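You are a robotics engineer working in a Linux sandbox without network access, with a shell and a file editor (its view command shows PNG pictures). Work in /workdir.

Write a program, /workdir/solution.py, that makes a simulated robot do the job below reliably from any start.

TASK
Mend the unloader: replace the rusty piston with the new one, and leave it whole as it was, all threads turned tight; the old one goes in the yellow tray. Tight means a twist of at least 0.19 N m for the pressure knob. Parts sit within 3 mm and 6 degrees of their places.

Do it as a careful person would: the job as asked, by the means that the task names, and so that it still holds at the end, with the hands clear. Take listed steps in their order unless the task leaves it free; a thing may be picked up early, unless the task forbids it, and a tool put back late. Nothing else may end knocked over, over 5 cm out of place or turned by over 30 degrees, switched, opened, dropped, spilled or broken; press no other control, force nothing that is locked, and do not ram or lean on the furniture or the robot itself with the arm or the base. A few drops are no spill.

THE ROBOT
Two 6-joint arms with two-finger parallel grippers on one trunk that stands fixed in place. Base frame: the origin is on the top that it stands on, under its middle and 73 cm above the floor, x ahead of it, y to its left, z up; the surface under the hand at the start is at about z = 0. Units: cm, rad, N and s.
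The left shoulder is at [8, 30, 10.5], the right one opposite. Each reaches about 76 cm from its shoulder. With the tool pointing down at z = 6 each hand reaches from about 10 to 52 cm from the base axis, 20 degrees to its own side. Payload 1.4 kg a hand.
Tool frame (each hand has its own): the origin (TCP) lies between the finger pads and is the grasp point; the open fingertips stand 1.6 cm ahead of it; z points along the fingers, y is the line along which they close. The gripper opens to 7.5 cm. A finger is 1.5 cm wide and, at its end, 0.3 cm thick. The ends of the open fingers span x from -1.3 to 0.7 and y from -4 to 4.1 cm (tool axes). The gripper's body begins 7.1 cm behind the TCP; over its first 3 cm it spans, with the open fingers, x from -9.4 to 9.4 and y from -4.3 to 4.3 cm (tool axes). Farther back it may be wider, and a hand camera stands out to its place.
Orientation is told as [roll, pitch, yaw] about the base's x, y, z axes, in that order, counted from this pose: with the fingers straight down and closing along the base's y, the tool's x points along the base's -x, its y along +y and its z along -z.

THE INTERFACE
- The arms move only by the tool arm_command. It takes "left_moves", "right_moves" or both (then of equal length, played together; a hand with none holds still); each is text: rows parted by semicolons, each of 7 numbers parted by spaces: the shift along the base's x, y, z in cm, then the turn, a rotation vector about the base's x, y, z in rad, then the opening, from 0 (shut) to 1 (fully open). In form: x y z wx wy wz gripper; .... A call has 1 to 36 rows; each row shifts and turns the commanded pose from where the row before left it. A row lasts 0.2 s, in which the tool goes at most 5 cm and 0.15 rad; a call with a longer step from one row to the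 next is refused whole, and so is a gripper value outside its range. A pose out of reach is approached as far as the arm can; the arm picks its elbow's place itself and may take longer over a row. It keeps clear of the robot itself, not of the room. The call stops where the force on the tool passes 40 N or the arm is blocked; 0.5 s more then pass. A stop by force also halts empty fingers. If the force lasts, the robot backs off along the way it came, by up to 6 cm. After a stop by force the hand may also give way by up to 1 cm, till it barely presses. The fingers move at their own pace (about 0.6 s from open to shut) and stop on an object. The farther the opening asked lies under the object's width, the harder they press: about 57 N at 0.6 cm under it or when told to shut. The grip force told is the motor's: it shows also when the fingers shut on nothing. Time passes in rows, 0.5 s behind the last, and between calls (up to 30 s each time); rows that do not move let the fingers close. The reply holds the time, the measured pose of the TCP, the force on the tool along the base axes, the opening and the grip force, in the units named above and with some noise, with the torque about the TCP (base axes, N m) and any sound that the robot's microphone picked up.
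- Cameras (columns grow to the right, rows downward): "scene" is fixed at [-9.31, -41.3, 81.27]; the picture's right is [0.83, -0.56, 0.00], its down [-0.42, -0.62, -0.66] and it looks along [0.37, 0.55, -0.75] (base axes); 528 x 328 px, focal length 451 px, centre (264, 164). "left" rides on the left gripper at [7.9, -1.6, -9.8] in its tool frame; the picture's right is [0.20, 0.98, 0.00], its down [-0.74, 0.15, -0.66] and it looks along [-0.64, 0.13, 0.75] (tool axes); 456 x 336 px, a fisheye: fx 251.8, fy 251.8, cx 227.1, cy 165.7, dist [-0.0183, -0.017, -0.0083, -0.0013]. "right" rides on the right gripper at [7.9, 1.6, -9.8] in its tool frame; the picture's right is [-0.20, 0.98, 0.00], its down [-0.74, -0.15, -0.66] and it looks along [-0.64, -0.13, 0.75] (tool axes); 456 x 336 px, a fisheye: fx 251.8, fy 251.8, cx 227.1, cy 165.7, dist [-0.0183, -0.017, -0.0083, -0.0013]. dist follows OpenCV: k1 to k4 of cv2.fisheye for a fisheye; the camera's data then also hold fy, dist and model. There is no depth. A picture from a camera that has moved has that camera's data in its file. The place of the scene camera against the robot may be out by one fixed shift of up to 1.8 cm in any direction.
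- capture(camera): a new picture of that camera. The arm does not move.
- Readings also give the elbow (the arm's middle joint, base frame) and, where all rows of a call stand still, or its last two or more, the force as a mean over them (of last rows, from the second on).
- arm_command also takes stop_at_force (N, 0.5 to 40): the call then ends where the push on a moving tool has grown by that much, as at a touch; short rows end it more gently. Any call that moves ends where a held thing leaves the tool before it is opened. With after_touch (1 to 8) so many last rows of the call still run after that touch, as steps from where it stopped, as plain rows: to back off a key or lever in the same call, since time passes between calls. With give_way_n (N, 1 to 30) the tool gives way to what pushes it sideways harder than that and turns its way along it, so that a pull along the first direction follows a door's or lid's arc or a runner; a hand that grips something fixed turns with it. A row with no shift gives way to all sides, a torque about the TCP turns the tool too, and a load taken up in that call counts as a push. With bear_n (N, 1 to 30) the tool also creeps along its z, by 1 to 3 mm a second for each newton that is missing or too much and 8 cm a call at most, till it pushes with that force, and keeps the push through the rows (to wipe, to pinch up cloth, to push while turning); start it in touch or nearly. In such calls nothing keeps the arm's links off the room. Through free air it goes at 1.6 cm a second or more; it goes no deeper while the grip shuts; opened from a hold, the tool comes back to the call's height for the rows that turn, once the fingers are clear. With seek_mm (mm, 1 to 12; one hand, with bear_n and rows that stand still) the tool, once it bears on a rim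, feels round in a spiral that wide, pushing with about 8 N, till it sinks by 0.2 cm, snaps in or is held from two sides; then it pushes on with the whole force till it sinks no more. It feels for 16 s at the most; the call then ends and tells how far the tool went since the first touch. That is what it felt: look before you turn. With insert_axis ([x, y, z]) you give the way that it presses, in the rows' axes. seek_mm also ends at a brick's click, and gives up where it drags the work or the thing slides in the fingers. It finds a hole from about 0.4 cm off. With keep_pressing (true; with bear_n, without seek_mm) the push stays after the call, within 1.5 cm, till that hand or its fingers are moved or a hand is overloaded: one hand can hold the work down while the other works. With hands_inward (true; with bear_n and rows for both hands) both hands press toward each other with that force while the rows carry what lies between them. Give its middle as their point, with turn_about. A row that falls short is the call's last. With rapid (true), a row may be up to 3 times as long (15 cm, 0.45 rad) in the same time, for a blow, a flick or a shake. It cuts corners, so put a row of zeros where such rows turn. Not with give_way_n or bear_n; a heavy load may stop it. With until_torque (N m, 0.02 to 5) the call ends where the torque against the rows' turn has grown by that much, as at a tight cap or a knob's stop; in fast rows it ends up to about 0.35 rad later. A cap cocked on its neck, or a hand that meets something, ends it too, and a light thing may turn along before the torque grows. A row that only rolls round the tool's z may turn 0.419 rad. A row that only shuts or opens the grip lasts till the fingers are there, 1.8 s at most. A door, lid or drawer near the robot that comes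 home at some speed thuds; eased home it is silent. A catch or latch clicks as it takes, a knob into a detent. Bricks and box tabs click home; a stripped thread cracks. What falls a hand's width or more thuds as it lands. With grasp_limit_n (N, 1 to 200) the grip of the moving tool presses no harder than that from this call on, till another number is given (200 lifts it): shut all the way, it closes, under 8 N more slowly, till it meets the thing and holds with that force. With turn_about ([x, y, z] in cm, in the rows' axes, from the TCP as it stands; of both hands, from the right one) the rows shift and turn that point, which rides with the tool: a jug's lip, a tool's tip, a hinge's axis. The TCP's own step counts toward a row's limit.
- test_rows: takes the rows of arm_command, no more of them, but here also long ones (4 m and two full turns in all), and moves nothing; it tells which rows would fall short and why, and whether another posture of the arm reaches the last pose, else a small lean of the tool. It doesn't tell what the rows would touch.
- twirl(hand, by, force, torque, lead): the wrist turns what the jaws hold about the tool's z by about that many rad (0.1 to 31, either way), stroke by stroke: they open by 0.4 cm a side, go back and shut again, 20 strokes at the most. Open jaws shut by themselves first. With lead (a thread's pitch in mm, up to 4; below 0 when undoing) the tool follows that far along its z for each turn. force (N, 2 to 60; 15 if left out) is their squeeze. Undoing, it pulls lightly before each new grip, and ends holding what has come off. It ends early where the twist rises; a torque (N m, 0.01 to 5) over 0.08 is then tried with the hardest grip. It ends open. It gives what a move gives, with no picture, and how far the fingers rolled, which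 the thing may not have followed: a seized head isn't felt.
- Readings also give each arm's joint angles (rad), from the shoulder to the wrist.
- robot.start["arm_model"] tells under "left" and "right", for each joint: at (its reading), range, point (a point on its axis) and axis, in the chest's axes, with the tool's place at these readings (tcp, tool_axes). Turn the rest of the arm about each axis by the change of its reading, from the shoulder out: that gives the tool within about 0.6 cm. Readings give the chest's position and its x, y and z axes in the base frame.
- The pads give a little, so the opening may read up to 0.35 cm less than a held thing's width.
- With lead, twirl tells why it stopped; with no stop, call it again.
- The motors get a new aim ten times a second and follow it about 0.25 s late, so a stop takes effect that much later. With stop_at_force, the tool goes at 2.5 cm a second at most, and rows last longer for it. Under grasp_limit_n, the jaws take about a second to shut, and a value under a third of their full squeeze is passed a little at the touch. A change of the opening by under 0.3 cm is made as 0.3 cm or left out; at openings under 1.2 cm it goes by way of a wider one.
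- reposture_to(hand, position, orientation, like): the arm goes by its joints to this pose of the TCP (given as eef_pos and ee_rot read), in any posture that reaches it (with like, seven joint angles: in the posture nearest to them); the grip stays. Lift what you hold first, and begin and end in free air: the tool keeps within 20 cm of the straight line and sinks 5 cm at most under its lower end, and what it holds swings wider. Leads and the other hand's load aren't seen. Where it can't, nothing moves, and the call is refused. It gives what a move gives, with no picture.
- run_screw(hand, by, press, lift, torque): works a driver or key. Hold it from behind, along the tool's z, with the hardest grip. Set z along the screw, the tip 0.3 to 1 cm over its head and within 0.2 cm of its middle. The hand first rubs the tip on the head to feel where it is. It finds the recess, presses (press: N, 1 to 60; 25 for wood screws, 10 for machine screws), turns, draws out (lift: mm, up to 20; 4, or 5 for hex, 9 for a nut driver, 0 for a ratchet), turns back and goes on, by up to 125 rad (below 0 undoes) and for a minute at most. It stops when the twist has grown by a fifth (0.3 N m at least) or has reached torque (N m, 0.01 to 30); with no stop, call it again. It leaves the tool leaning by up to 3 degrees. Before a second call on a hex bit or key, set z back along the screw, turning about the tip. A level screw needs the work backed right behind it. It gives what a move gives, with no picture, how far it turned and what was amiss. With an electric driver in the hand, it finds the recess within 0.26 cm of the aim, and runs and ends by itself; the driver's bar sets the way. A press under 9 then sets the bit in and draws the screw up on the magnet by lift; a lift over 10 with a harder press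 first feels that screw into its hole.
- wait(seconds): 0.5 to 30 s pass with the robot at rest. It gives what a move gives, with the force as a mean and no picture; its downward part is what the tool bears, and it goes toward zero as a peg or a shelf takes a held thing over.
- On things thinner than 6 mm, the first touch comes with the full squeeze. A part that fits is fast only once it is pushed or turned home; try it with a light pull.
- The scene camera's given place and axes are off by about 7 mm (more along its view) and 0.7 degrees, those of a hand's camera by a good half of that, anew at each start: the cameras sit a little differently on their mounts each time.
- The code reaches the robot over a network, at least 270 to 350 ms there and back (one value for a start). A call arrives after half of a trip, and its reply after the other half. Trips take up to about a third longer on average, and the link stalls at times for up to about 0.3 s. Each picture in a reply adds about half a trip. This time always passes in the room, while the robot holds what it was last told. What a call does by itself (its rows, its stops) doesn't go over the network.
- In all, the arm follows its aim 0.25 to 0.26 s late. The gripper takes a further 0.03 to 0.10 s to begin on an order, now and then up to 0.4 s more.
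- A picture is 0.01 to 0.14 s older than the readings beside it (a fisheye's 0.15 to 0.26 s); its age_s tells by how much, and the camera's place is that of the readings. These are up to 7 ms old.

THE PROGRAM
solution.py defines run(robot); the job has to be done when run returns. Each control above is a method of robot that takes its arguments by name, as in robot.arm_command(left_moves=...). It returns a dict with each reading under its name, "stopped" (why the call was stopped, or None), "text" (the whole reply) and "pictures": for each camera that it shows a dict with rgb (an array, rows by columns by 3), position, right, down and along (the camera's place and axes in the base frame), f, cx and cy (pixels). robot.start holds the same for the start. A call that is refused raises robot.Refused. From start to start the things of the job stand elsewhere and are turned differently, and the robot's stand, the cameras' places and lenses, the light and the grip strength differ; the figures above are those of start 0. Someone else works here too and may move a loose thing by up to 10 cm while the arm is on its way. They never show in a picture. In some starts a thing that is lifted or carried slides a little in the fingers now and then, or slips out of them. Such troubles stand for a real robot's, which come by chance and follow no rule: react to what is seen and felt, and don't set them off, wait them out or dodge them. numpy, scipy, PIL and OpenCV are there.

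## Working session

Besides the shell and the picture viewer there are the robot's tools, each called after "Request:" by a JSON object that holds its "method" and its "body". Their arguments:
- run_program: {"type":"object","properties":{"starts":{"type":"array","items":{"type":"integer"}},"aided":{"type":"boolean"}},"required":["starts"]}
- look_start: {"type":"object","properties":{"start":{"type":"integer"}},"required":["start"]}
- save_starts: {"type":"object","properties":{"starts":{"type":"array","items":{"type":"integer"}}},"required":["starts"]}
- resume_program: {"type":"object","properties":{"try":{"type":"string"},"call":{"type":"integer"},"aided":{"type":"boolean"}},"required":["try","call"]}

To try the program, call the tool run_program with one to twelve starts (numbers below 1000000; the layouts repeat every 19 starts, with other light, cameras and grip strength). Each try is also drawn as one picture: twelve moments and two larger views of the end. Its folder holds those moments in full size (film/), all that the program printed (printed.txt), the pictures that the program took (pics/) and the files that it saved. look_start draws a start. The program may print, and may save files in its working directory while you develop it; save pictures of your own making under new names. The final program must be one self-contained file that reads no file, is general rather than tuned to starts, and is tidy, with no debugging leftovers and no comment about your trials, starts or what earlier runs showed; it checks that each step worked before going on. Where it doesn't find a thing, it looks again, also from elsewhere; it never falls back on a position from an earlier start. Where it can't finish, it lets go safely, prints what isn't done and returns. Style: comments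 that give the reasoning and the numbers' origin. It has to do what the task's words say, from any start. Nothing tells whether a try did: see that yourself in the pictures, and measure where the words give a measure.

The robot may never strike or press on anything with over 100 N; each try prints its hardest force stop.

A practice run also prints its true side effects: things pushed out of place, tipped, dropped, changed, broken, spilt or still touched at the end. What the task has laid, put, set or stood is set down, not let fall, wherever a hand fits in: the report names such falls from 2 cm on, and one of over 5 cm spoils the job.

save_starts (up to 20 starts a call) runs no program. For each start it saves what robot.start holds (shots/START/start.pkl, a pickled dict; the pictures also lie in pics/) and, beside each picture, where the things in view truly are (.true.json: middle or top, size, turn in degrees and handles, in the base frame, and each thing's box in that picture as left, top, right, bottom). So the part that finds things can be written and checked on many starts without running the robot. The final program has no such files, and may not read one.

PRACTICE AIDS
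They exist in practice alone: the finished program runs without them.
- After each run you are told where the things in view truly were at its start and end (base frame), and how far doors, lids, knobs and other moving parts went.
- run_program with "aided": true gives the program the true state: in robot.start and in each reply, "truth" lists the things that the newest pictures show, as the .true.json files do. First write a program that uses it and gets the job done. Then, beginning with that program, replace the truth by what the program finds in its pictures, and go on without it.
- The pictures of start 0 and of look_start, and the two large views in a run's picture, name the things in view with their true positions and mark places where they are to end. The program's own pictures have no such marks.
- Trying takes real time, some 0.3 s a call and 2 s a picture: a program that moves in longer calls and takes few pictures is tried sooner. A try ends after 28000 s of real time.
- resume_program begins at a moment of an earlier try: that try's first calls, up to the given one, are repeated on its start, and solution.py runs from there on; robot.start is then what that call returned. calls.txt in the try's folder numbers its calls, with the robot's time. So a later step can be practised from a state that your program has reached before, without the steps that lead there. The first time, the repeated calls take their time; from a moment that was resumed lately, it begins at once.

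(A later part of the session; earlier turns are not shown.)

```bash
cd /workdir && cat build.py && cat src/10_basics.py src/20_view.py
```

```text
import glob,sys
src=''.join(open(f).read() for f in sorted(glob.glob('/workdir/src/*.py')))
open('/workdir/sol.py','w').write(src)
if len(sys.argv)>1:
    if sys.argv[1]=='final': open('/workdir/solution.py','w').write(src)
    else: open('/workdir/solution.py','w').write(src+f'\nMODE={sys.argv[1:]!r}\n'+open('/workdir/harness.py').read())
"""Replace the rusty piston of the unloader valve and put the valve together again.

From the bottom up the valve is: body, piston, guide, spring, knob (see its leaflet).
Only the knob has a thread; the other parts lie loose under it.

The joint readings are degrees off and the parts fit within 2 mm, so each arm is
first calibrated on the valve with its own camera. After that every grasp and every
fit is aimed by a close picture, ended by touch and checked before the next step.

Lengths are in cm and angles in rad, in the base frame unless a comment says otherwise.
Sizes of things were measured in calibrated close pictures and by the grip's opening.
"""
from collections import namedtuple
from contextlib import suppress
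from copy import copy
from dataclasses import dataclass
from itertools import chain, islice, product

import cv2
import numpy as np
from scipy.optimize import least_squares
from scipy.spatial.transform import Rotation


class Failed(Exception):
    """The job cannot go on."""


class Blocked(Failed):
    """A hand does not get where it should."""


class Lost(Exception):
    """A part has left the fingers, or is not where it was thought to be. Tells how, and where that was."""


# ---------------------------------------------------------------------------- geometry

X, Y, UP = np.eye(3)
TOOL_DOWN = np.diag([-1.0, 1.0, -1.0])  # the tool's axes at roll = pitch = yaw = 0


def turn(vector):
    """The matrix of a rotation vector."""
    return cv2.Rodrigues(np.asarray(vector, float))[0]


def turn_of(matrix):
    """The rotation vector of a matrix."""
    return cv2.Rodrigues(matrix)[0].ravel()


def length(vectors):
    return np.linalg.norm(vectors, axis=-1)


def unit(vectors):
    return vectors / (length(vectors)[..., None] + 1e-12)


def at(place, z):
    """The point over or under a place at height z."""
    return np.array([place[0], place[1], z], float)


def apart(a, b):
    """The level distance between places."""
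    return length(np.asarray(a)[..., :2] - np.asarray(b)[..., :2])


def wrapped(angle, period=2 * np.pi):
    return (angle + period / 2) % period - period / 2


def heading(angle):
    return np.stack([np.cos(angle), np.sin(angle), np.zeros_like(angle)], -1)


def direction(vector):
    return np.arctan2(vector[1], vector[0])


def grid(xs, ys, zs=(0.0,)):
    return np.stack(np.meshgrid(xs, ys, zs, indexing="ij"), -1).reshape(-1, 3).astype(float)


def span(half, step):
    """Evenly spaced values from -half to half."""
    return np.linspace(-half, half, 2 * round(half / step) + 1)


@dataclass
class Solid:
    """A stack of cylinders, each (radius, from, to) along an axis that starts at the foot."""

    sections: tuple
    foot: np.ndarray
    axis: np.ndarray

    @property
    def middle(self):
        return self.foot + max(high for _, _, high in self.sections) / 2 * self.axis

    @property
    def tilt(self):
        return np.arccos(np.clip(self.axis[2], -1, 1))

    def in_axes(self, position, axes):
        return Solid(self.sections, (self.foot - position) @ axes, self.axis @ axes)

    def from_axes(self, position, axes):
        return Solid(self.sections, position + axes @ self.foot, axes @ self.axis)

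    def extent(self, direction):
        """How far it reaches from its middle along a direction."""
        cosine = self.axis @ direction
        return (self.foot - self.middle) @ direction + max(
            end * cosine + radius * np.sqrt(max(1 - cosine ** 2, 0)) for radius, *ends in self.sections for end in ends)

    def _split(self, vectors):
        along = vectors @ self.axis
        return along, vectors - along[..., None] * self.axis

    def distance(self, points):
        """How far each point lies outside (below 0: inside)."""
        along, across = self._split(points - self.foot)
        gaps = []
        for radius, low, high in self.sections:
            out = np.stack([length(across) - radius, np.maximum(low - along, along - high)], -1)
            gaps.append(length(np.maximum(out, 0)) + np.minimum(out.max(-1), 0))
        return np.min(gaps, 0)

    def crosses(self, eye, points, margin=0.0, beyond=False):
        """Which sight lines meet the solid before their point (with beyond: anywhere)."""
        eye_along, eye_across = self._split(eye - self.foot)
        along, across = self._split(points - eye)
        along = np.where(abs(along) < 1e-9, 1e-9, along)
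        nearest = -(across @ eye_across) / (length(across) ** 2 + 1e-12)
        met = np.zeros(along.shape, bool)
        for radius, low, high in self.sections:
            a, b = (low - margin - eye_along) / along, (high + margin - eye_along) / along
            first = np.maximum(np.minimum(a, b), 0)
            last = np.minimum(np.maximum(a, b), np.inf if beyond else 1)
            gap = length(eye_across + np.clip(nearest, first, last)[..., None] * across)
            met |= (first < last) & (gap < radius + margin)
        return met

    def skin(self):
        """Points on the rims, enough to keep the solid clear of other things."""
        side = unit(np.cross(self.axis, X if abs(self.axis[0]) < 0.7 else Y))
        ring = heading(np.arange(12) * np.pi / 6) @ [side, np.cross(self.axis, side), self.axis]
        return np.vstack([self.foot + end * self.axis + radius * ring
                          for radius, *ends in self.sections for end in ends])


# -------------------------------------------------------------------------- the things

# Picture layers. A thing is higher in its layer than what lies round it. STEEL is the
# brightness with either sign, since polished steel mirrors whatever is near.
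BRIGHT, DARK, RED, BLUE, YELLOW, GREEN, STEEL = range(7)


SPARE = 1.3  # what the open fingers leave on each side of a part


@dataclass(eq=False)
class Part:
    name: str
    sections: tuple  # cylinders (radius, from, to), counted from the foot
    layer: int  # the layer that its outline shows in
    marks: tuple  # circles on it, (radius, height, layer): the layer is higher above or within
    tint: float  # its blue layer over its bright one
    sure: float  # the contrast from which an outline counts as the part
    tilts: tuple  # the angles from upright at which it can lie after a fall
    width: float  # what the grip reads on it
    hold: float  # height of the TCP over the foot in a grasp from above
    pinch: float  # how far from the foot a leaning hand takes it
    seat: float  # height of the foot when it sits in the valve
    entry: float  # height of the foot where the tightest fit begins
    clear: float  # height of the foot from which it is free to move sideways
    band: tuple = None  # a green ring round it: radius, from, to
    reversible: bool = False  # both ends are alike
    place: str = "valve"  # or "bench" (which takes in the tray), or "hand"
    solid: Solid = None  # where it is, if known and not in a hand

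    @property
    def height(self):
        return max(high for _, _, high in self.sections)

    @property
    def opening(self):
        return 2 * (max(radius for radius, _, _ in self.sections) + SPARE)

    def placed(self, foot, axis=UP):
        return Solid(self.sections, np.asarray(foot, float), np.asarray(axis, float))

    def about(self, middle, axis):
        return self.placed(middle - self.height / 2 * axis, axis)


PISTON = ((0.89, 0.0, 1.15), (0.57, 1.15, 4.3))
DISC_RADIUS, DISC_HEIGHT = 1.107, 5.95  # the red disc on the knob, over the knob's foot
NECK_TOP = 5.6
KNOB_SEAT = 4.4  # the knob's foot when it is screwed home
THREAD_TRAVEL, THREAD_PITCH = 0.6, 0.15
THREAD_TURN = 2 * np.pi * THREAD_TRAVEL / THREAD_PITCH  # four turns


def make_parts():
    """Knob, spring, guide, rusty piston and new piston.

    The fingertips stand 1.6 cm ahead of the TCP. The holds keep them 0.25 cm over the
    valve's neck (piston, guide), over the guide (spring) and 0.9 cm over the foot (knob).
    """
    piston = dict(sections=PISTON, tilts=(1.66,), width=1.1, hold=4.45, pinch=3.1,
                  seat=3.0, entry=NECK_TOP, clear=NECK_TOP)
    # The new piston mirrors the bench. What shows of it is its dark green O-ring and
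    # the light on its chamfers.
    glints = ((0.89, 0.25, GREEN), (0.89, 0.36, DARK), (0.89, 0.82, BRIGHT), (0.89, 1.14, BRIGHT),
              (0.63, 1.15, DARK), (0.58, 4.17, BRIGHT), (0.48, 4.3, DARK))
    return (
        Part("knob", ((2.24, 0.0, 5.7), (1.8, 5.7, DISC_HEIGHT)), DARK, ((DISC_RADIUS, DISC_HEIGHT, RED),),
             tint=0.0, sure=0.55, tilts=(np.pi / 2, np.pi), width=4.4, hold=2.5, pinch=3.8,
             seat=KNOB_SEAT + THREAD_TRAVEL, entry=NECK_TOP, clear=9.7),
        Part("spring", ((1.21, 0.0, 2.95), (1.27, 0.17, 2.83)), BLUE, ((0.92, 2.95, DARK),),
             tint=0.7, sure=0.45, tilts=(np.pi / 2,), width=2.55, hold=2.3, pinch=1.9,
             seat=6.5, entry=6.9, clear=7.4, reversible=True),
        Part("guide", ((0.95, 0.0, 0.7), (1.475, 0.7, 1.57), (0.85, 1.57, 1.95)), BRIGHT,
             ((0.61, 0.0, DARK), (1.475, 1.48, BRIGHT), (0.61, 1.95, DARK)),
             tint=-0.1, sure=0.5, tilts=(0.93, np.pi / 2, np.pi), width=2.88, hold=2.65, pinch=1.2,
             seat=4.8, entry=7.4, clear=7.4),
        Part("rusty piston", layer=DARK, marks=(), tint=-0.7, sure=0.5, **piston),
        Part("new piston", layer=STEEL, marks=glints, tint=0.0, sure=0.25, band=(0.89, 0.36, 0.72),
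             place="bench", **piston),
    )


PLATE_HALF, PLATE_TOP = (3.215, 5.617), 0.3
WASHER_AT, WASHER_RADIUS = (2.2, 4.5, 0.515), 0.576
TRAY_HALF, TRAY_FLOOR, TRAY_RIM = (5.0, 6.5), 0.4, 2.2


@dataclass
class Valve:
    """The valve's body, bolted to the bench. Its ports lie along its own y."""

    foot: np.ndarray
    yaw: float

    @property
    def axes(self):
        return turn(self.yaw * UP)

    def solids(self):
        ports = Solid(((1.35, -4.8, 4.8),), at(self.foot, 2.0), self.axes[:, 1])
        return [ports, Solid(((2.75, 0.6, 3.7), (2.1, 3.7, 4.4), (1.7, 4.4, NECK_TOP)), self.foot, UP)]


# ---------------------------------------------------------------------------- the hand

FULL_OPENING = 7.5
FINGERTIP = 1.6
# A finger's outline as its own camera sees it, in tool axes, with y counted from its pad:
# down the outer front edge, round the tip and back along the pad's rear edge.
FINGER_OUTLINE = np.array([
    [0.79, 2.14, -4.9], [0.8, 1.35, -3.0], [0.77, 0.66, -1.29], [0.74, 0.46, 0.0],
    [0.7, 0.21, 1.52], [0.56, -0.01, 1.59], [-0.43, -0.03, 1.54], [-1.76, -0.03, 0.0],
    [-3.05, 0.05, -1.5], [-4.37, 0.14, -3.0]])
HEEL_X, HEEL_Z = -9.4, -4.6  # where that rear edge ends, as the other hand's camera shows


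def finger_section(z):
    """The rear edge (tool x) and the thickness of a finger, a wedge that flares to its heel, at tool z."""
    rear = np.interp(z, (HEEL_Z, -3.9, -3.0, FINGERTIP), (HEEL_X, -6.5, -4.4, -0.45))
    return rear, np.interp(z, FINGER_OUTLINE[:5, 2], FINGER_OUTLINE[:5, 1])


def inside_hand(points, opening, margin):
    """Which points, in tool axes, lie within the fingers or the gripper's body."""
    x, y, z = np.moveaxis(points, -1, 0)
    rear, thickness = finger_section(z)
    out = abs(y) - opening / 2
    finger = ((z < FINGERTIP + margin) & (rear - margin < x) & (x < 0.8 + margin)
              & (-margin < out) & (out < thickness + margin))
    return finger | ((z < -5.0) & (x < 1.5) & (abs(y) < 7.0))


def hand_points(opening):
    """Points on the hand's skin in tool axes; the body's box is that of the robot's data."""
    points = []
    for z in (*np.linspace(FINGERTIP, HEEL_Z, 9), -5.8):
        rear, thickness = finger_section(z)
        pads = opening / 2 + np.array([0.0, thickness])
        points.append(grid(np.linspace(rear, 0.8, 2 + int(-rear)), np.r_[pads, -pads], [z]))
    points.append(grid(span(9.4, 1.2), span(4.3, 1.1), [-7.1]))
    points.append(grid([0.0, 9.4], span(4.3, 2.0), [-9.0, -11.0]))  # the camera
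    points.append(grid([-9.4, 0.0], span(4.3, 2.0), np.arange(-9.0, -22.0, -2.0)))  # the wrist
    return np.vstack(points)


def downward(pitch):
    """The way down in tool axes. With a pitch over 0 the camera's side is the low one."""
    return np.array([np.sin(pitch), 0.0, np.cos(pitch)])


def finger_depth(pitch):
    return (FINGER_OUTLINE @ downward(pitch)).max()


def least_height(pitch):
    """How high the TCP has to stay over a floor, for the sake of the fingertips, the heels and the camera."""
    corners = np.array([[HEEL_X, 0.0, HEEL_Z], [9.4, 0.0, -7.1]])
    return max(finger_depth(pitch) + 0.15, (corners @ downward(pitch)).max() + 0.5)


def landing(part, load):
    """The tool's pitch for setting a load (a Solid in tool axes) down, and the tilt that it then has.

    That is the most upright of its resting tilts that the hand can give it. None of the
    parts tips over from 0.2 rad, so that much may be left for it to rock the rest of the way.
    """
    upright, by_its_ends = np.arctan2(-load.axis[0], -load.axis[2]), abs(load.axis[1]) > 0.5
    for tilt, lacking in product((0.0, *part.tilts), (0.0, 0.1, 0.2)):
        pitch = upright - np.sign(upright) * (tilt + lacking)
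        depth = load.middle @ downward(pitch) + load.extent(downward(pitch))
        if not by_its_ends and abs(pitch) < 0.9 and depth > least_height(pitch) - 0.1:
            return pitch, tilt
    return 0.0, part.tilts[0]


# ---------------------------------------------------------------------------- pictures

# Points along edges, the direction out of the thing at each, and the layer to look in.
Outline = namedtuple("Outline", "points outward layers")
# The shift and turn that bring an outline onto its edges, the share of its points that
# found one, and the information matrix of the six numbers.
Fit = namedtuple("Fit", "shift turn share information")


def outline_of(points, outward, layer):
    return Outline(points, np.broadcast_to(outward, points.shape), np.full(len(points), layer))


def joined(outlines):
    return Outline(*map(np.concatenate, zip(*outlines)))


def kept(outline, keep):
    return Outline(*(column[keep] for column in outline))


def picture_axes(picture):
    columns = np.array([picture["right"], picture["down"], picture["along"]]).T
    return Rotation.from_matrix(columns).as_matrix()


class View:
    """A picture and the camera that took it; a hand's camera also knows its mount and grip."""

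    def __init__(self, picture, mount=None, opening=None):
        self.rgb = np.asarray(picture["rgb"], np.float32)
        self.size = np.array(self.rgb.shape[1::-1])
        self.focal = np.array([picture["f"], picture.get("fy", picture["f"])])
        self.centre = np.array([picture["cx"], picture["cy"]])
        self.dist = picture["dist"] if picture.get("model") == "fisheye" else None
        self.eye, self.axes = np.array(picture["position"], float), picture_axes(picture)
        self.mount, self.opening = mount, opening
        self.set_colours(np.median(self.rgb, (0, 1)))

    def set_colours(self, grey):
        """Make the layers, in units of the bench's grey, which takes out light and cast."""
        red, green, blue = np.moveaxis(cv2.GaussianBlur(self.rgb, (0, 0), 0.6) / (grey + 1), -1, 0)
        bright = (red + green + blue) / 3
        faint_green = 5 * cv2.GaussianBlur(green - (red + blue) / 2, (0, 0), 0.8)  # for the O-ring
        self.layers = np.array([bright, -bright, red - (green + blue) / 2, blue - (red + green) / 2,
                                (red + green) / 2 - blue, faint_green, bright], np.float32)

    def _lens(self, angle):
        return 1 + sum(k * angle ** (2 * n + 2) for n, k in enumerate(self.dist))

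    def project(self, points):
        local = (points - self.eye) @ self.axes
        if self.dist is None:
            scale = 1 / np.maximum(local[..., 2], 1e-6)
        else:
            radius = length(local[..., :2]) + 1e-12
            angle = np.minimum(np.arctan2(radius, local[..., 2]), 1.3)  # the lens ends sooner
            scale = angle * self._lens(angle) / radius
        return self.centre + self.focal * local[..., :2] * scale[..., None]

    def rays(self, pixels):
        flat = (pixels - self.centre) / self.focal
        angle = radius = length(flat)[..., None]
        if self.dist is None:
            angle = np.arctan(radius)
        else:
            for _ in range(8):
                angle = radius / self._lens(np.minimum(angle, 1.3))
        return np.concatenate([unit(flat) * np.sin(angle), np.cos(angle)], -1) @ self.axes.T

    def on_level(self, pixels, z):
        """Where the pixels' rays meet the level plane at height z."""
        rays = self.rays(pixels)
        return self.eye + rays * (z - self.eye[2]) / np.minimum(rays[..., 2:], -1e-6)

    def sample(self, layers, pixels):
        """Layer values at an array of pixels with two leading axes."""
        u, v = np.moveaxis(np.clip(pixels, 1, self.size - 2), -1, 0)
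        stack = self.layers.reshape(-1, self.size[0])
        return cv2.remap(stack, np.float32(u), np.float32(v + layers * self.size[1]), cv2.INTER_CUBIC)

    def value(self, layer, points):
        """A layer's values where a list of points shows."""
        pixels = self.project(points).reshape(-1, 2)
        padded = np.resize(pixels, (len(pixels) // 1000 + 1, 1000, 2))
        return self.sample(layer, padded).ravel()[:len(pixels)].reshape(points.shape[:-1])

    def sees(self, points, solids=(), margin=0.15):
        """Which points are in the picture and hidden by neither the hand nor the solids."""
        pixels = self.project(points)
        seen = ((pixels > 3) & (pixels < self.size - 4)).all(-1)
        if self.dist is not None:
            seen &= length(pixels - self.centre) < 0.49 * self.size[0]  # the fisheye's circle
        if self.mount is not None:
            eye, axes = self.mount
            lines = (points[seen] - self.eye) @ self.axes @ axes.T
            # The hand lies between 5 and 15 cm from its camera.
            steps = np.minimum(np.arange(5.0, 15.1, 0.4), length(lines)[:, None] - 2 * margin)
            along = eye + unit(lines)[:, None] * steps[..., None]
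            seen[seen] = ~inside_hand(along, self.opening, margin).any(1)
        for solid in solids:
            seen &= ~solid.crosses(self.eye, points, margin)
        return seen

    def edges(self, outline):
        """An outline's pixels and their outward normals in the picture."""
        pixels = self.project(outline.points)
        rays = unit(outline.points - self.eye)
        return pixels, unit(self.project(outline.points + 0.01 * np.cross(
            rays, np.cross(outline.outward, rays))) - pixels)


def squared_to_sight(points, tangents, outward, eye):
    """The direction out of an edge that is square both to the edge and to the sight line."""
    normals = unit(np.cross(tangents, points - eye))
    return normals * np.where((normals * outward).sum(-1) < 0, -1, 1)[:, None]


def circle_outline(centre, axis, radius, layer, eye, count):
    side = unit(np.cross(axis, centre - eye) + 1e-6 * X)
    spokes = heading((np.arange(count) + 0.5) * 2 * np.pi / count) @ [side, np.cross(axis, side), axis]
    points = centre + radius * spokes
    return outline_of(points, squared_to_sight(points, np.cross(axis, spokes), spokes, eye), layer)


def contrast(view, outline, pixels, normals, gap, free=None):
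    """For each row of pixels, how well it parts the inside from the outside, from -1 to 1.

    Each point counts up to a step of 0.2 greys, so that a few strong edges cannot win.
    With a mask, only free pixels count; a row may lose a third of its points unpunished.
    """
    steps = (view.sample(outline.layers, pixels - gap * normals)
             - view.sample(outline.layers, pixels + gap * normals))
    steps = np.clip(np.where(outline.layers == STEEL, abs(steps), steps) / 0.2, -1, 1)
    if free is None:
        return steps.mean(1)
    counts = cv2.remap(free, np.float32(pixels), None, cv2.INTER_NEAREST)
    return (steps * counts).sum(1) / np.maximum(counts.sum(1), 0.67 * steps.shape[1])


def contrast_in_place(view, outline, free=None):
    pixels, normals = view.edges(outline)
    return contrast(view, outline, pixels[None], normals, 1.3, free)[0]


def strongest_edges(view, layers, pixels, normals, reach):
    """Offset along its normal (pixels) and strength of the best edge near each pixel."""
    offsets = span(reach + 1, 0.5)
    line = pixels[:, None] + offsets[:, None] * normals[:, None]
    aside = normals[:, None, ::-1] * [1, -1]
    profile = np.mean([view.sample(layers[:, None], line + k * aside) for k in (-1, 0, 1)], 0)
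    fall = profile[:, :-2] - profile[:, 2:]
    fall = np.where(layers[:, None] == STEEL, abs(fall), fall)
    best = 1 + np.argmax(fall[:, 1:-1] * np.exp(-0.5 * (offsets[2:-2] / reach) ** 2), 1)
    before, peak, after = (fall[np.arange(len(best)), best + k] for k in (-1, 0, 1))
    fraction = 0.5 * (before - after) / np.minimum(before - 2 * peak + after, -1e-9)
    return offsets[best + 1] + 0.5 * np.clip(fraction, -1, 1), peak


def fit_outline(view, outline, pivot, sigma, axes=np.eye(3), reaches=(5, 3, 2, 2)):
    """Move an outline rigidly onto the picture's edges.

    sigma is the doubt in its shift along and its turn about the given axes through the pivot.
    """
    prior = np.diag(1 / np.square(sigma))
    move, information = np.zeros(6), np.zeros((6, 6))
    if len(outline.points) < 10:
        return Fit(move[:3], np.eye(3), 0.0, information)

    def moved():
        spin = turn(axes @ move[3:])
        points = (outline.points - pivot) @ spin.T + pivot + axes @ move[:3]
        return Outline(points, outline.outward @ spin.T, outline.layers)

    for reach in reaches:
        pixels, normals = view.edges(moved())
        offsets, strength = strongest_edges(view, outline.layers, pixels, normals, reach)
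        targets = pixels + offsets[:, None] * normals
        # Grain alone makes falls of about 0.015 greys a pixel; from 0.07 on an edge is sure.
        trust = np.clip((strength - 0.015) / 0.055, 0, 1)
        for _ in range(4):
            points = moved().points
            misses = [((view.project(points + nudge) - targets) * normals).sum(1)
                      for nudge in np.vstack([np.zeros(3), 1e-3 * np.eye(3)])]
            miss, slopes = misses[0], (np.array(misses[1:]) - misses[0]).T / 1e-3
            jacobian = np.hstack([slopes @ axes, np.cross(points - pivot, slopes) @ axes])
            # Neighbouring points share their errors, so each counts as good to 0.6 pixel only.
            weights = trust / (1 + (4 * miss / reach) ** 2) / 0.6 ** 2
            information = jacobian.T @ (jacobian * weights[:, None])
            move -= np.linalg.solve(information + prior, jacobian.T @ (weights * miss) + prior @ move)
    share = np.mean((abs(miss) < 0.8) & (trust > 0.1))
    return Fit(axes @ move[:3], turn(axes @ move[3:]), share, information)


def shifted_onto_edges(view, outline, shifts, gap):
    """The outline at the best of the given shifts, and that shift."""
    pixels = view.project(outline.points + shifts[:, None])
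    shift = shifts[np.argmax(contrast(view, outline, pixels, view.edges(outline)[1], gap))]
    return outline._replace(points=outline.points + shift), shift


def measure_mount(view, nominal):
    """The camera's true place and axes in the tool frame, from its view of the open fingers."""
    view.eye, view.axes = nominal
    share = (np.arange(7) + 0.5)[:, None, None] / 7
    runs = np.diff(FINGER_OUTLINE, axis=0)
    points = (FINGER_OUTLINE[:-1] + share * runs).reshape(-1, 3) + view.opening / 2 * Y
    fingers = []
    for side in (1, -1):
        corners, tangents = points * [1, side, 1], np.tile(runs, (7, 1)) * [1, side, 1]
        fingers.append(outline_of(corners, side * unit(np.cross(corners - view.eye, tangents)), DARK))
    # The mount is off by about 4 mm and 0.4 degrees, by the robot's data.
    shifts = grid(span(1.2, 0.12), span(0.9, 0.1), span(1.2, 0.12))
    outline, shift = shifted_onto_edges(view, joined(fingers), shifts, 2.5)
    fit = fit_outline(view, outline, view.eye + shift, [0.4] * 3 + [0.005] * 3, reaches=(4, 3, 2, 2))
    if fit.share < 0.6:
        return None
    return view.eye - fit.turn.T @ (shift + fit.shift), fit.turn.T @ view.axes
```

```bash
cd /workdir && cat src/30_find.py src/40_arm.py
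```

```text
# ------------------------------------------------------------------------ finding things

DISC_TOP = KNOB_SEAT + DISC_HEIGHT


def plate_outline(valve, eye):
    """The dark foot plate's edge and its four bright washers."""
    outlines = []
    for across, along in ((0, 1), (1, 0)):
        for side in (1, -1):
            outward = side * valve.axes[:, across]
            # The far edge shows by its top, the near one by its bottom.
            z = PLATE_TOP if (eye - valve.foot) @ outward < PLATE_HALF[across] else 0.0
            points = (at(valve.foot, z) + PLATE_HALF[across] * outward
                      + span(PLATE_HALF[along] - 0.3, 0.36)[:, None] * valve.axes[:, along])
            outlines.append(outline_of(
                points, squared_to_sight(points, valve.axes[:, along], outward, eye), DARK))
    for corner in grid([1, -1], [1, -1], [1]):
        centre = valve.foot + valve.axes @ (corner * WASHER_AT)
        outlines.append(circle_outline(centre, UP, WASHER_RADIUS, BRIGHT, eye, 8))
    return joined(outlines)


def visible(view, outline, solids):
    return kept(outline, view.sees(outline.points, solids))


def is_red(redness, greenness, brightness):
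    """The knob's red, as against the orange of the tray's shaded wall."""
    return (redness > 0.55 * brightness + 0.2) & (greenness < -redness)


def red_discs(view):
    """Places of red spots on black that are as large as the disc of a screwed-on knob would be there."""
    red = is_red(*view.layers[[RED, GREEN, BRIGHT]])
    _, _, stats, centres = cv2.connectedComponentsWithStats(red.astype(np.uint8))
    discs, ring = [], heading(np.arange(16) * np.pi / 8)
    for area, centre in zip(stats[1:, cv2.CC_STAT_AREA], centres[1:]):
        top = view.on_level(centre, DISC_TOP)
        expected = cv2.contourArea(np.float32(view.project(top + DISC_RADIUS * ring))) + 1
        if area > 15 and 0.55 < area / expected < 1.9 and np.median(view.value(BRIGHT, top + 1.7 * ring)) < 0.7:
            discs.append(top)
    return discs


def find_valve(view, knob):
    """The valve with its knob on, anywhere within the arms' reach, or None.

    It is a red disc over brass ports on a dark plate. The leaflet's printed valves are flat,
    so their ports and plates are not where a sight line expects them.
    """
    best, best_score = None, 0.55
    shifts = grid(span(1.6, 0.2), span(1.6, 0.2))  # a camera that is 6 degrees off sees the plate 1 cm off
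    for top, yaw in product(red_discs(view), span(np.pi / 2, 0.035)):
        valve, solids = Valve(at(top, 0.0), yaw), [knob.placed(at(top, KNOB_SEAT))]
        outline = visible(view, plate_outline(valve, view.eye), valve.solids() + solids)
        outline = kept(outline, outline.layers == DARK)
        if not (8 < top[0] < 50 and abs(top[1]) < 30) or len(outline.points) < 25:
            continue
        scores = contrast(view, outline, view.project(outline.points + shifts[:, None]), view.edges(outline)[1], 1.5)
        ports = valve.foot + shifts[np.argmax(scores)] + grid([-0.5, 0.5], span(3.6, 0.6), [2.0]) @ valve.axes.T
        ports = ports[view.sees(ports, solids)]
        brass = view.value(YELLOW, ports) > 0.4 * view.value(BRIGHT, ports)
        if scores.max() > best_score and brass.sum() > 0.5 * len(brass):
            best, best_score = valve, scores.max()
    return best


def move_camera(view, pivot, shift, spin):
    """Move the camera so that a thing that seemed shifted and turned about a pivot no longer does."""
    view.eye = pivot + spin.T @ (view.eye - pivot - shift)
    view.axes = spin.T @ view.axes


def anchor_on_knob(view, valve):
    """Shift a camera that is some cm off till the knob's disc is in its place. True if that was seen."""
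    top = at(valve.foot, DISC_TOP)
    discs = [disc for disc in red_discs(view) if apart(disc, top) < 6]
    if discs:
        move_camera(view, top, min(discs, key=lambda disc: apart(disc, top)) - top, np.eye(3))
    return bool(discs)


def swing_onto_plate(view, valve, solids):
    """Turn an anchored camera about the disc till the plate is about in its place. True if that shows."""
    top, outline = at(valve.foot, DISC_TOP), visible(view, plate_outline(valve, view.eye), solids)
    if len(outline.points) < 30:
        return False
    # The robot's data allow 6 degrees (0.1 rad); the valve's yaw is only rough so far.
    spins = np.array([turn(vector) for vector in grid(span(0.12, 0.015), span(0.12, 0.015), span(0.16, 0.02))])
    rows = view.project((outline.points - top) @ spins.transpose(0, 2, 1) + top)
    scores = contrast(view, outline, rows, view.edges(outline)[1], 2.0)
    move_camera(view, top, np.zeros(3), spins[np.argmax(scores)])
    return True


def sight_valve(view, valve, solids, sigma, with_disc=False):
    """Correct the view's camera on the valve. Gives the last fit's information, or None."""
    pivot = at(valve.foot, NECK_TOP)
    outline = visible(view, plate_outline(valve, view.eye), solids)
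    if len(outline.points) < 30:
        return None
    if with_disc:
        disc = circle_outline(at(valve.foot, DISC_TOP), UP, DISC_RADIUS, RED, view.eye, 36)
        outline = joined([outline, visible(view, disc, ())])
    fit = fit_outline(view, outline, pivot, np.repeat(sigma, 3), reaches=(5, 4, 3, 2, 2))
    if fit.share < 0.65:
        return None
    move_camera(view, pivot, fit.shift, fit.turn)
    return fit.information


def part_outline(part, solid, eye, step=0.22):
    """The silhouette of a part, and the marks on its top if that faces the camera."""
    across = np.cross(solid.axis, np.cross(eye - solid.foot, solid.axis))
    facing = unit(across)
    outlines = []
    for radius, low, high in solid.sections:
        for end in (low, high):
            rim = circle_outline(solid.foot + end * solid.axis, solid.axis, radius, part.layer,
                                 eye, 2 * round(np.pi * radius / step))
            # Out of the cylinder is away from its middle, also where a rim is seen edge-on.
            away = rim.points - solid.foot - (low + high) / 2 * solid.axis
            outlines.append(rim._replace(outward=rim.outward * np.sign((rim.outward * away).sum(1))[:, None]))
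        cosine = radius / max(length(across), radius)
        for side in (1, -1):
            spoke = cosine * facing + side * np.sqrt(1 - cosine ** 2) * np.cross(solid.axis, facing)
            heights = np.arange(low + step / 2, high, step)[:, None]
            outlines.append(outline_of(solid.foot + heights * solid.axis + radius * spoke, spoke, part.layer))
    outline = joined(outlines)
    outlines = [kept(outline, ~solid.crosses(eye, outline.points + 0.04 * outline.outward, beyond=True))]
    if part.band and solid.tilt > 0.5:  # the light falls on it otherwise, but its ring shows well
        radius, low, high = part.band
        spokes = heading(span(1.3, step / 3)) @ [facing, np.cross(solid.axis, facing), solid.axis]
        for end, outward in ((low, -solid.axis), (high, solid.axis)):
            points = solid.foot + end * solid.axis + radius * spokes
            normals = squared_to_sight(points, np.cross(solid.axis, spokes), outward, eye)
            outlines.append(outline_of(points, normals, GREEN))
        return joined(outlines)
    for radius, height, layer in part.marks:
        centre = solid.foot + height * solid.axis
        mark = circle_outline(centre, solid.axis, radius, layer, eye, 2 * round(np.pi * radius / step))
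        proud = mark.points + 0.02 * (unit(mark.points - centre) + (1 if height else -1) * solid.axis)
        outlines.append(kept(mark, ~solid.crosses(eye, proud)))
    return joined(outlines)


def fit_part(view, part, solid, sigma, axes=np.eye(3), solids=(), reaches=(4, 3, 2, 2)):
    """The part moved onto its edges in the picture."""
    fit = fit_outline(view, visible(view, part_outline(part, solid, view.eye), solids),
                      solid.middle, sigma, axes, reaches)
    return part.about(solid.middle + fit.shift, fit.turn @ solid.axis)


# ----------------------------------------------------------------------------- the arms

NEAR_FOOT = 20.0  # nearer to its foot an arm may be in its own hand's way
TRANSIT = 7.0  # nothing travels lower, since the knob (6 cm) may have been moved into the way

# Where the hand's tip is (the TCP, or the foot of the part that it holds), how far the
# hand is turned from pointing away from its shoulder, and its tilt as a rotation vector.
Pose = namedtuple("Pose", "point spin tilt", defaults=[np.zeros(3)])
# A camera pose that the valve gave, how well it is known, and the joint angles read with it.
Sighting = namedtuple("Sighting", "eye axes whitening angles")


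def lifted(pose, by):
    return pose._replace(point=pose.point + by * UP)


class Arm:
    """One arm: its model, the model's calibration, and its moves in true coordinates."""

    def __init__(self, robot, side):
        self.robot, self.side = robot, side
        model = robot.start["arm_model"][side]
        chest = np.array(robot.start["chest position"])
        self.joints = [n for n, (low, high) in enumerate(model["range"]) if high > low]
        self.home, self.limits, points, axes = (
            np.array(model[key], float)[self.joints] for key in ("at", "range", "point", "axis"))
        self.limits[2, 0] = 0.62  # an elbow bent so far leaves a cm of reach for sag and friction
        self.pivots, self.hinges = points + chest, unit(axes)
        self.home_tool = (model["tcp"] + chest,
                          Rotation.from_matrix(np.transpose(model["tool_axes"])).as_matrix())
        self.base = self.pivots[0]

        self.other = None
        self.out = False  # only one arm is over the bench; the other keeps to its rest pose
        self.barred = []  # poses that the hand has failed to get to
        self.uncalibrate()
        self.empty()
        self.take_readings(robot.start)
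        self.aim = self.read  # the commanded pose, in the readings' terms
        self.trim = np.zeros(6)  # how far it has to lie off the wanted pose, for sag and friction
        self.grip = self.opening

        picture, (position, axes) = robot.start["pictures"][side], self.read
        self.told_mount = ((picture["position"] - position) @ axes, axes.T @ picture_axes(picture))
        self.mount, self.first_view = self.told_mount, View(picture)

    # --- model

    def forward(self, angles):
        """The tool's position and axes at these joint angles, and the Jacobian."""
        spin, shift, hinges, pivots = np.eye(3), np.zeros(3), [], []
        for hinge, pivot, angle in zip(self.hinges, self.pivots, angles - self.home):
            hinges.append(spin @ hinge)
            pivots.append(spin @ pivot + shift)
            spin = spin @ turn(hinge * angle)
            shift = pivots[-1] - spin @ pivot
        position = spin @ self.home_tool[0] + shift
        jacobian = np.hstack([np.cross(hinges, position - pivots), hinges]).T
        return position, spin @ self.home_tool[1], jacobian

    def inverse(self, position, axes):
        """The joint angles for a tool pose, and whether they reach it."""
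        angles = self.home.copy()
        for joint, angle in ((0, self.bearing(position)), (5, self.spin_of(position, axes))):
            angles[joint] += angle * np.sign(self.hinges[joint][2])
        for _ in range(25):
            now, now_axes, jacobian = self.forward(angles)
            error = np.r_[position - now, turn_of(axes @ now_axes.T)]
            if length(error[:3]) < 1e-3 and length(error[3:]) < 1e-4:
                return angles, True
            step = np.linalg.lstsq(jacobian, error, rcond=None)[0]
            angles += step * min(1, 0.5 / abs(step).max())
        return angles, False

    def bearing(self, point):
        return direction(point - self.base)

    def spin_of(self, point, axes):
        return wrapped(direction(np.cross(axes[:, 1], UP) - axes[:, 0]) - self.bearing(point))

    def tool(self, read=None):
        """The tool's true position and axes, now or at an earlier reading."""
        position, axes, _ = self.forward(self.inverse(*(read or self.read))[0] + self.offsets)
        return position + self.shift, axes

    def as_read(self, position, axes):
        """What the readings show when the tool truly is at this pose."""
        return self.forward(self.inverse(position - self.shift, axes)[0] - self.offsets)[:2]

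    def uncalibrate(self):
        self.offsets, self.shift = np.zeros(6), np.zeros(3)  # the errors of the readings
        self.sightings = []

    @property
    def calibrated(self):
        return len(self.sightings) >= 3  # from three sides, each of the nine errors shows

    def calibrate(self, valve):
        """Find the joint offsets and the shift that explain all sightings of the valve."""
        pivot = at(valve.foot, NECK_TOP)
        # The wrist's joints carry the error of several degrees that the robot's data tell of.
        # The first joint also takes up the error in the valve's yaw.
        sigma = np.r_[np.radians([3.0, 0.5, 0.5, 4.0, 2.5, 2.5]), 4.0, 4.0, 4.0]

        def misses(scaled):
            errors, rows = scaled * sigma, [scaled]
            for sighting in self.sightings:
                position, axes, _ = self.forward(sighting.angles + errors[:6])
                spin = axes @ self.mount[1] @ sighting.axes.T
                seems = position + errors[6:] + axes @ self.mount[0] + spin @ (pivot - sighting.eye)
                rows.append(sighting.whitening @ np.r_[seems - pivot, turn_of(spin)])
            return np.concatenate(rows)

        result = least_squares(misses, np.r_[self.offsets, self.shift] / sigma, loss="soft_l1", f_scale=2.0)
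        self.offsets, self.shift = np.split(result.x * sigma, [6])

    def rebase(self, valve):
        """The valve as this arm's readings place it, which beats the first picture's guess.

        So the valve takes over the turn and the level shift that the calibration gave the arm.
        """
        way, yaw = valve.foot - self.tool()[0], -self.offsets[0] * self.hinges[0][2]
        self.offsets[0] = 0.0
        self.shift += at(self.read[0] - self.tool()[0], 0.0)
        return Valve(at(self.read[0] + turn(yaw * UP) @ way, 0.0), valve.yaw + yaw)

    def note_sighting(self, view, information):
        # Play in the joints leaves about 0.6 mm and 0.15 degrees that no offset explains.
        spread = np.linalg.inv(information + 1e-3 * np.eye(6)) + np.diag(np.repeat([0.06, 0.003], 3) ** 2)
        whitening = np.linalg.cholesky(np.linalg.inv(spread)).T
        self.sightings.append(Sighting(view.eye, view.axes, whitening, self.inverse(*self.read)[0]))

    # --- poses of the tip

    def empty(self):
        self.load, self.pitch, self.tip = None, 0.0, np.zeros(3)

    def hold(self, part, load):
        """Note the Solid in the fingers (tool axes).

        Poses now tell where its underside is, and count as untilted at the pitch for setting it down.
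        """
        self.load, self.pitch = load, landing(part, load)[0]
        self.tip = load.middle + load.extent(downward(self.pitch)) * downward(self.pitch)

    def tool_at(self, pose):
        axes = (turn(pose.tilt) @ turn((self.bearing(pose.point) + pose.spin) * UP)
                @ TOOL_DOWN @ turn(-self.pitch * Y))
        return pose.point - axes @ self.tip, axes

    def pose(self):
        position, axes = self.tool()
        point, axes = position + axes @ self.tip, axes @ turn(self.pitch * Y)
        tilt = unit(np.cross(axes[:, 2], UP)) * np.arccos(np.clip(-axes[2, 2], -1, 1))
        return Pose(point, self.spin_of(point, turn(-tilt) @ axes), tilt)

    def slack(self, pose):
        """How far the joints stay from their limits at a pose (below 0: out of reach)."""
        position, axes = self.tool_at(pose)
        angles, reached = self.inverse(position - self.shift, axes)
        angles -= self.offsets
        return min((angles - self.limits[:, 0]).min(), (self.limits[:, 1] - angles).min()) if reached else -0.15

    def leaned(self, pose, most):
        """The pose with the outward lean that it needs to be reached, or None beyond the most.

        The wrist cannot point the fingers straight down high above the bench or far out.
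        """
        lean = 0.0
        while lean <= most:
            tried = pose._replace(tilt=pose.tilt + lean * np.cross(heading(self.bearing(pose.point)), UP))
            lacking = 0.035 - self.slack(tried)
            if lacking <= 0:
                return tried
            lean += np.clip(0.7 * lacking, 0.008, 0.1)
        return None

    def path(self, start, end, step=2.5, lean=0.8, angle=0.13):
        """Poses, one for each row, along a line that bends only round the arm's foot; None if out of reach."""
        swing = end.spin + self.bearing(end.point) - start.spin - self.bearing(start.point)
        count = int(np.ceil(max(length(end.point - start.point) / step, 1,
                                np.hypot(swing, length(end.tilt - start.tilt)) / angle)))
        poses = []
        least = min(apart(start.point, self.base), apart(end.point, self.base), NEAR_FOOT)
        for share in np.arange(1, count + 1) / count:
            point, spin, tilt = (a + share * (b - a) for a, b in zip(start, end))
            point += max(least - apart(point, self.base), 0.0) * heading(self.bearing(point))
            poses.append(self.leaned(Pose(point, spin, tilt), lean))
            if poses[-1] is None:
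                return None
        return poses

    def skin(self, pose, opening=None, slide=0.0):
        """Points on the hand and on what it holds, at a pose; also where that is if it slides down so far."""
        position, axes = self.tool_at(pose)
        points = position + hand_points(self.opening if opening is None else opening) @ axes.T
        if self.load is None:
            return points
        load = self.load.from_axes(position, axes).skin()
        return np.vstack([points, load, load - slide * UP])

    @property
    def slide(self):
        """How far the load may slide down in the fingers and still be held: about half its height."""
        return 0.0 if self.load is None else self.load.extent(downward(self.pitch))

    def held(self):
        """The Solid in the fingers, in the base frame."""
        return self.load.from_axes(*self.tool())

    # --- commands

    def take_readings(self, reply):
        def reading(name):
            return np.array(reply[f"{self.side}_{name}"], float)

        self.read = reading("eef_pos"), Rotation.from_euler("xyz", reading("ee_rot")).as_matrix() @ TOOL_DOWN
        self.opening, self.twist = float(reading("opening")), reading("wrist_torque")[2]

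    def moves(self, rows):
        return {f"{self.side}_moves": ";".join(
            " ".join(f"{number:.5f}" for number in [*row, self.grip / FULL_OPENING]) for row in rows)}

    def steps_to(self, poses):
        """The shifts and turns that take the command through poses, and the command then."""
        steps, aim = [], self.aim
        for pose in poses:
            position, axes = self.as_read(*self.tool_at(pose))
            before, aim = aim, (position + self.trim[:3], turn(self.trim[3:]) @ axes)
            steps.append(np.r_[aim[0] - before[0], turn_of(aim[1] @ before[1].T)])
        return steps, aim

    def permits(self, pose):
        """Whether the hand can come down to a pose without meeting the robot itself; the robot knows."""
        if any(apart(pose.point, bar.point) < 2.0 and abs(pose.spin - bar.spin) < 0.2 for bar in self.barred):
            return False
        over = lifted(pose, max(TRANSIT + FINGERTIP - pose.point[2], 0.0))
        legs = [self.path(self.pose(), over, step=8.0, angle=0.5), self.path(over, pose, step=4.0)]
        if None in legs:
            return False
        answer = self.robot.test_rows(**self.moves(self.steps_to(chain(*legs))[0]))["text"]
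        return ("robot's body" if self.other.out else "would meet") not in answer  # that one will make way

    def send(self, rows, **options):
        """Play rows of shifts and turns. False if they were stopped or fell short."""
        for first in range(0, len(rows), 36):
            reply = self.robot.arm_command(**self.moves(rows[first:first + 36]), **options)
            self.take_readings(reply)
            whole = not reply["stopped"] and "out of reach" not in reply["text"]
            if not whole:
                self.aim = self.read  # the robot has done the same
            if self.load is not None and (self.opening < 0.5 or "left the tool" in reply["text"]):
                place = self.held().middle
                self.empty()
                raise Lost("has slipped out of the fingers", place)
            if not whole:
                return False
        return True

    def follow(self, poses, **options):
        """Move through the poses, a row for each unless that would be too long."""
        rows, longest = [], np.array([4.5, 0.4 if options.get("rapid") else 0.145])
        steps, self.aim = self.steps_to(poses)
        for step in steps:
            count = 1 + int(max(length(step.reshape(2, 3)) / longest))
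            rows += [step / count] * count
        return self.send(rows, **options)

    def error(self, pose):
        """The shift and the turn that the hand lacks to a pose."""
        now, (position, axes) = self.tool(), self.tool_at(pose)
        return np.r_[position - now[0], turn_of(axes @ now[1].T)]

    def settle(self, pose, within, tries=5):
        """Trim the command until the tip is so near the pose; sticking joints need some tries."""
        for _ in range(tries):
            miss = self.pose().point - pose.point
            error = self.error(pose)
            if length(miss[:2]) < within and abs(miss[2]) < 1.3 * within and length(error[3:]) < 0.015:
                return
            unexplained = error - self.steps_to([pose])[0][0]
            self.trim = np.clip(self.trim + unexplained, *np.outer([-1, 1], np.repeat([1.5, 0.06], 3)))
            self.follow([pose])

    def set_grip(self, opening, expected=None):
        self.grip = opening
        for _ in range(2):  # the fingers are sometimes late
            self.send([np.zeros(6)])
            if abs(self.opening - (expected or opening)) < 0.22:
                return True
        return False

    def look(self):
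        """A picture, placed by the calibrated model: the camera's told place is cm off."""
        picture = self.robot.capture(camera=self.side)["pictures"][self.side]
        return self.placed(View(picture, self.mount, self.opening), self.tool())

    def view_from(self, pose):
        """A View that serves to tell what the camera would see from a pose."""
        view = self.placed(copy(self.first_view), self.tool_at(pose))
        view.opening = FULL_OPENING
        return view

    def placed(self, view, tool):
        view.mount = self.mount
        view.eye, view.axes = tool[0] + tool[1] @ self.mount[0], tool[1] @ self.mount[1]
        return view
```

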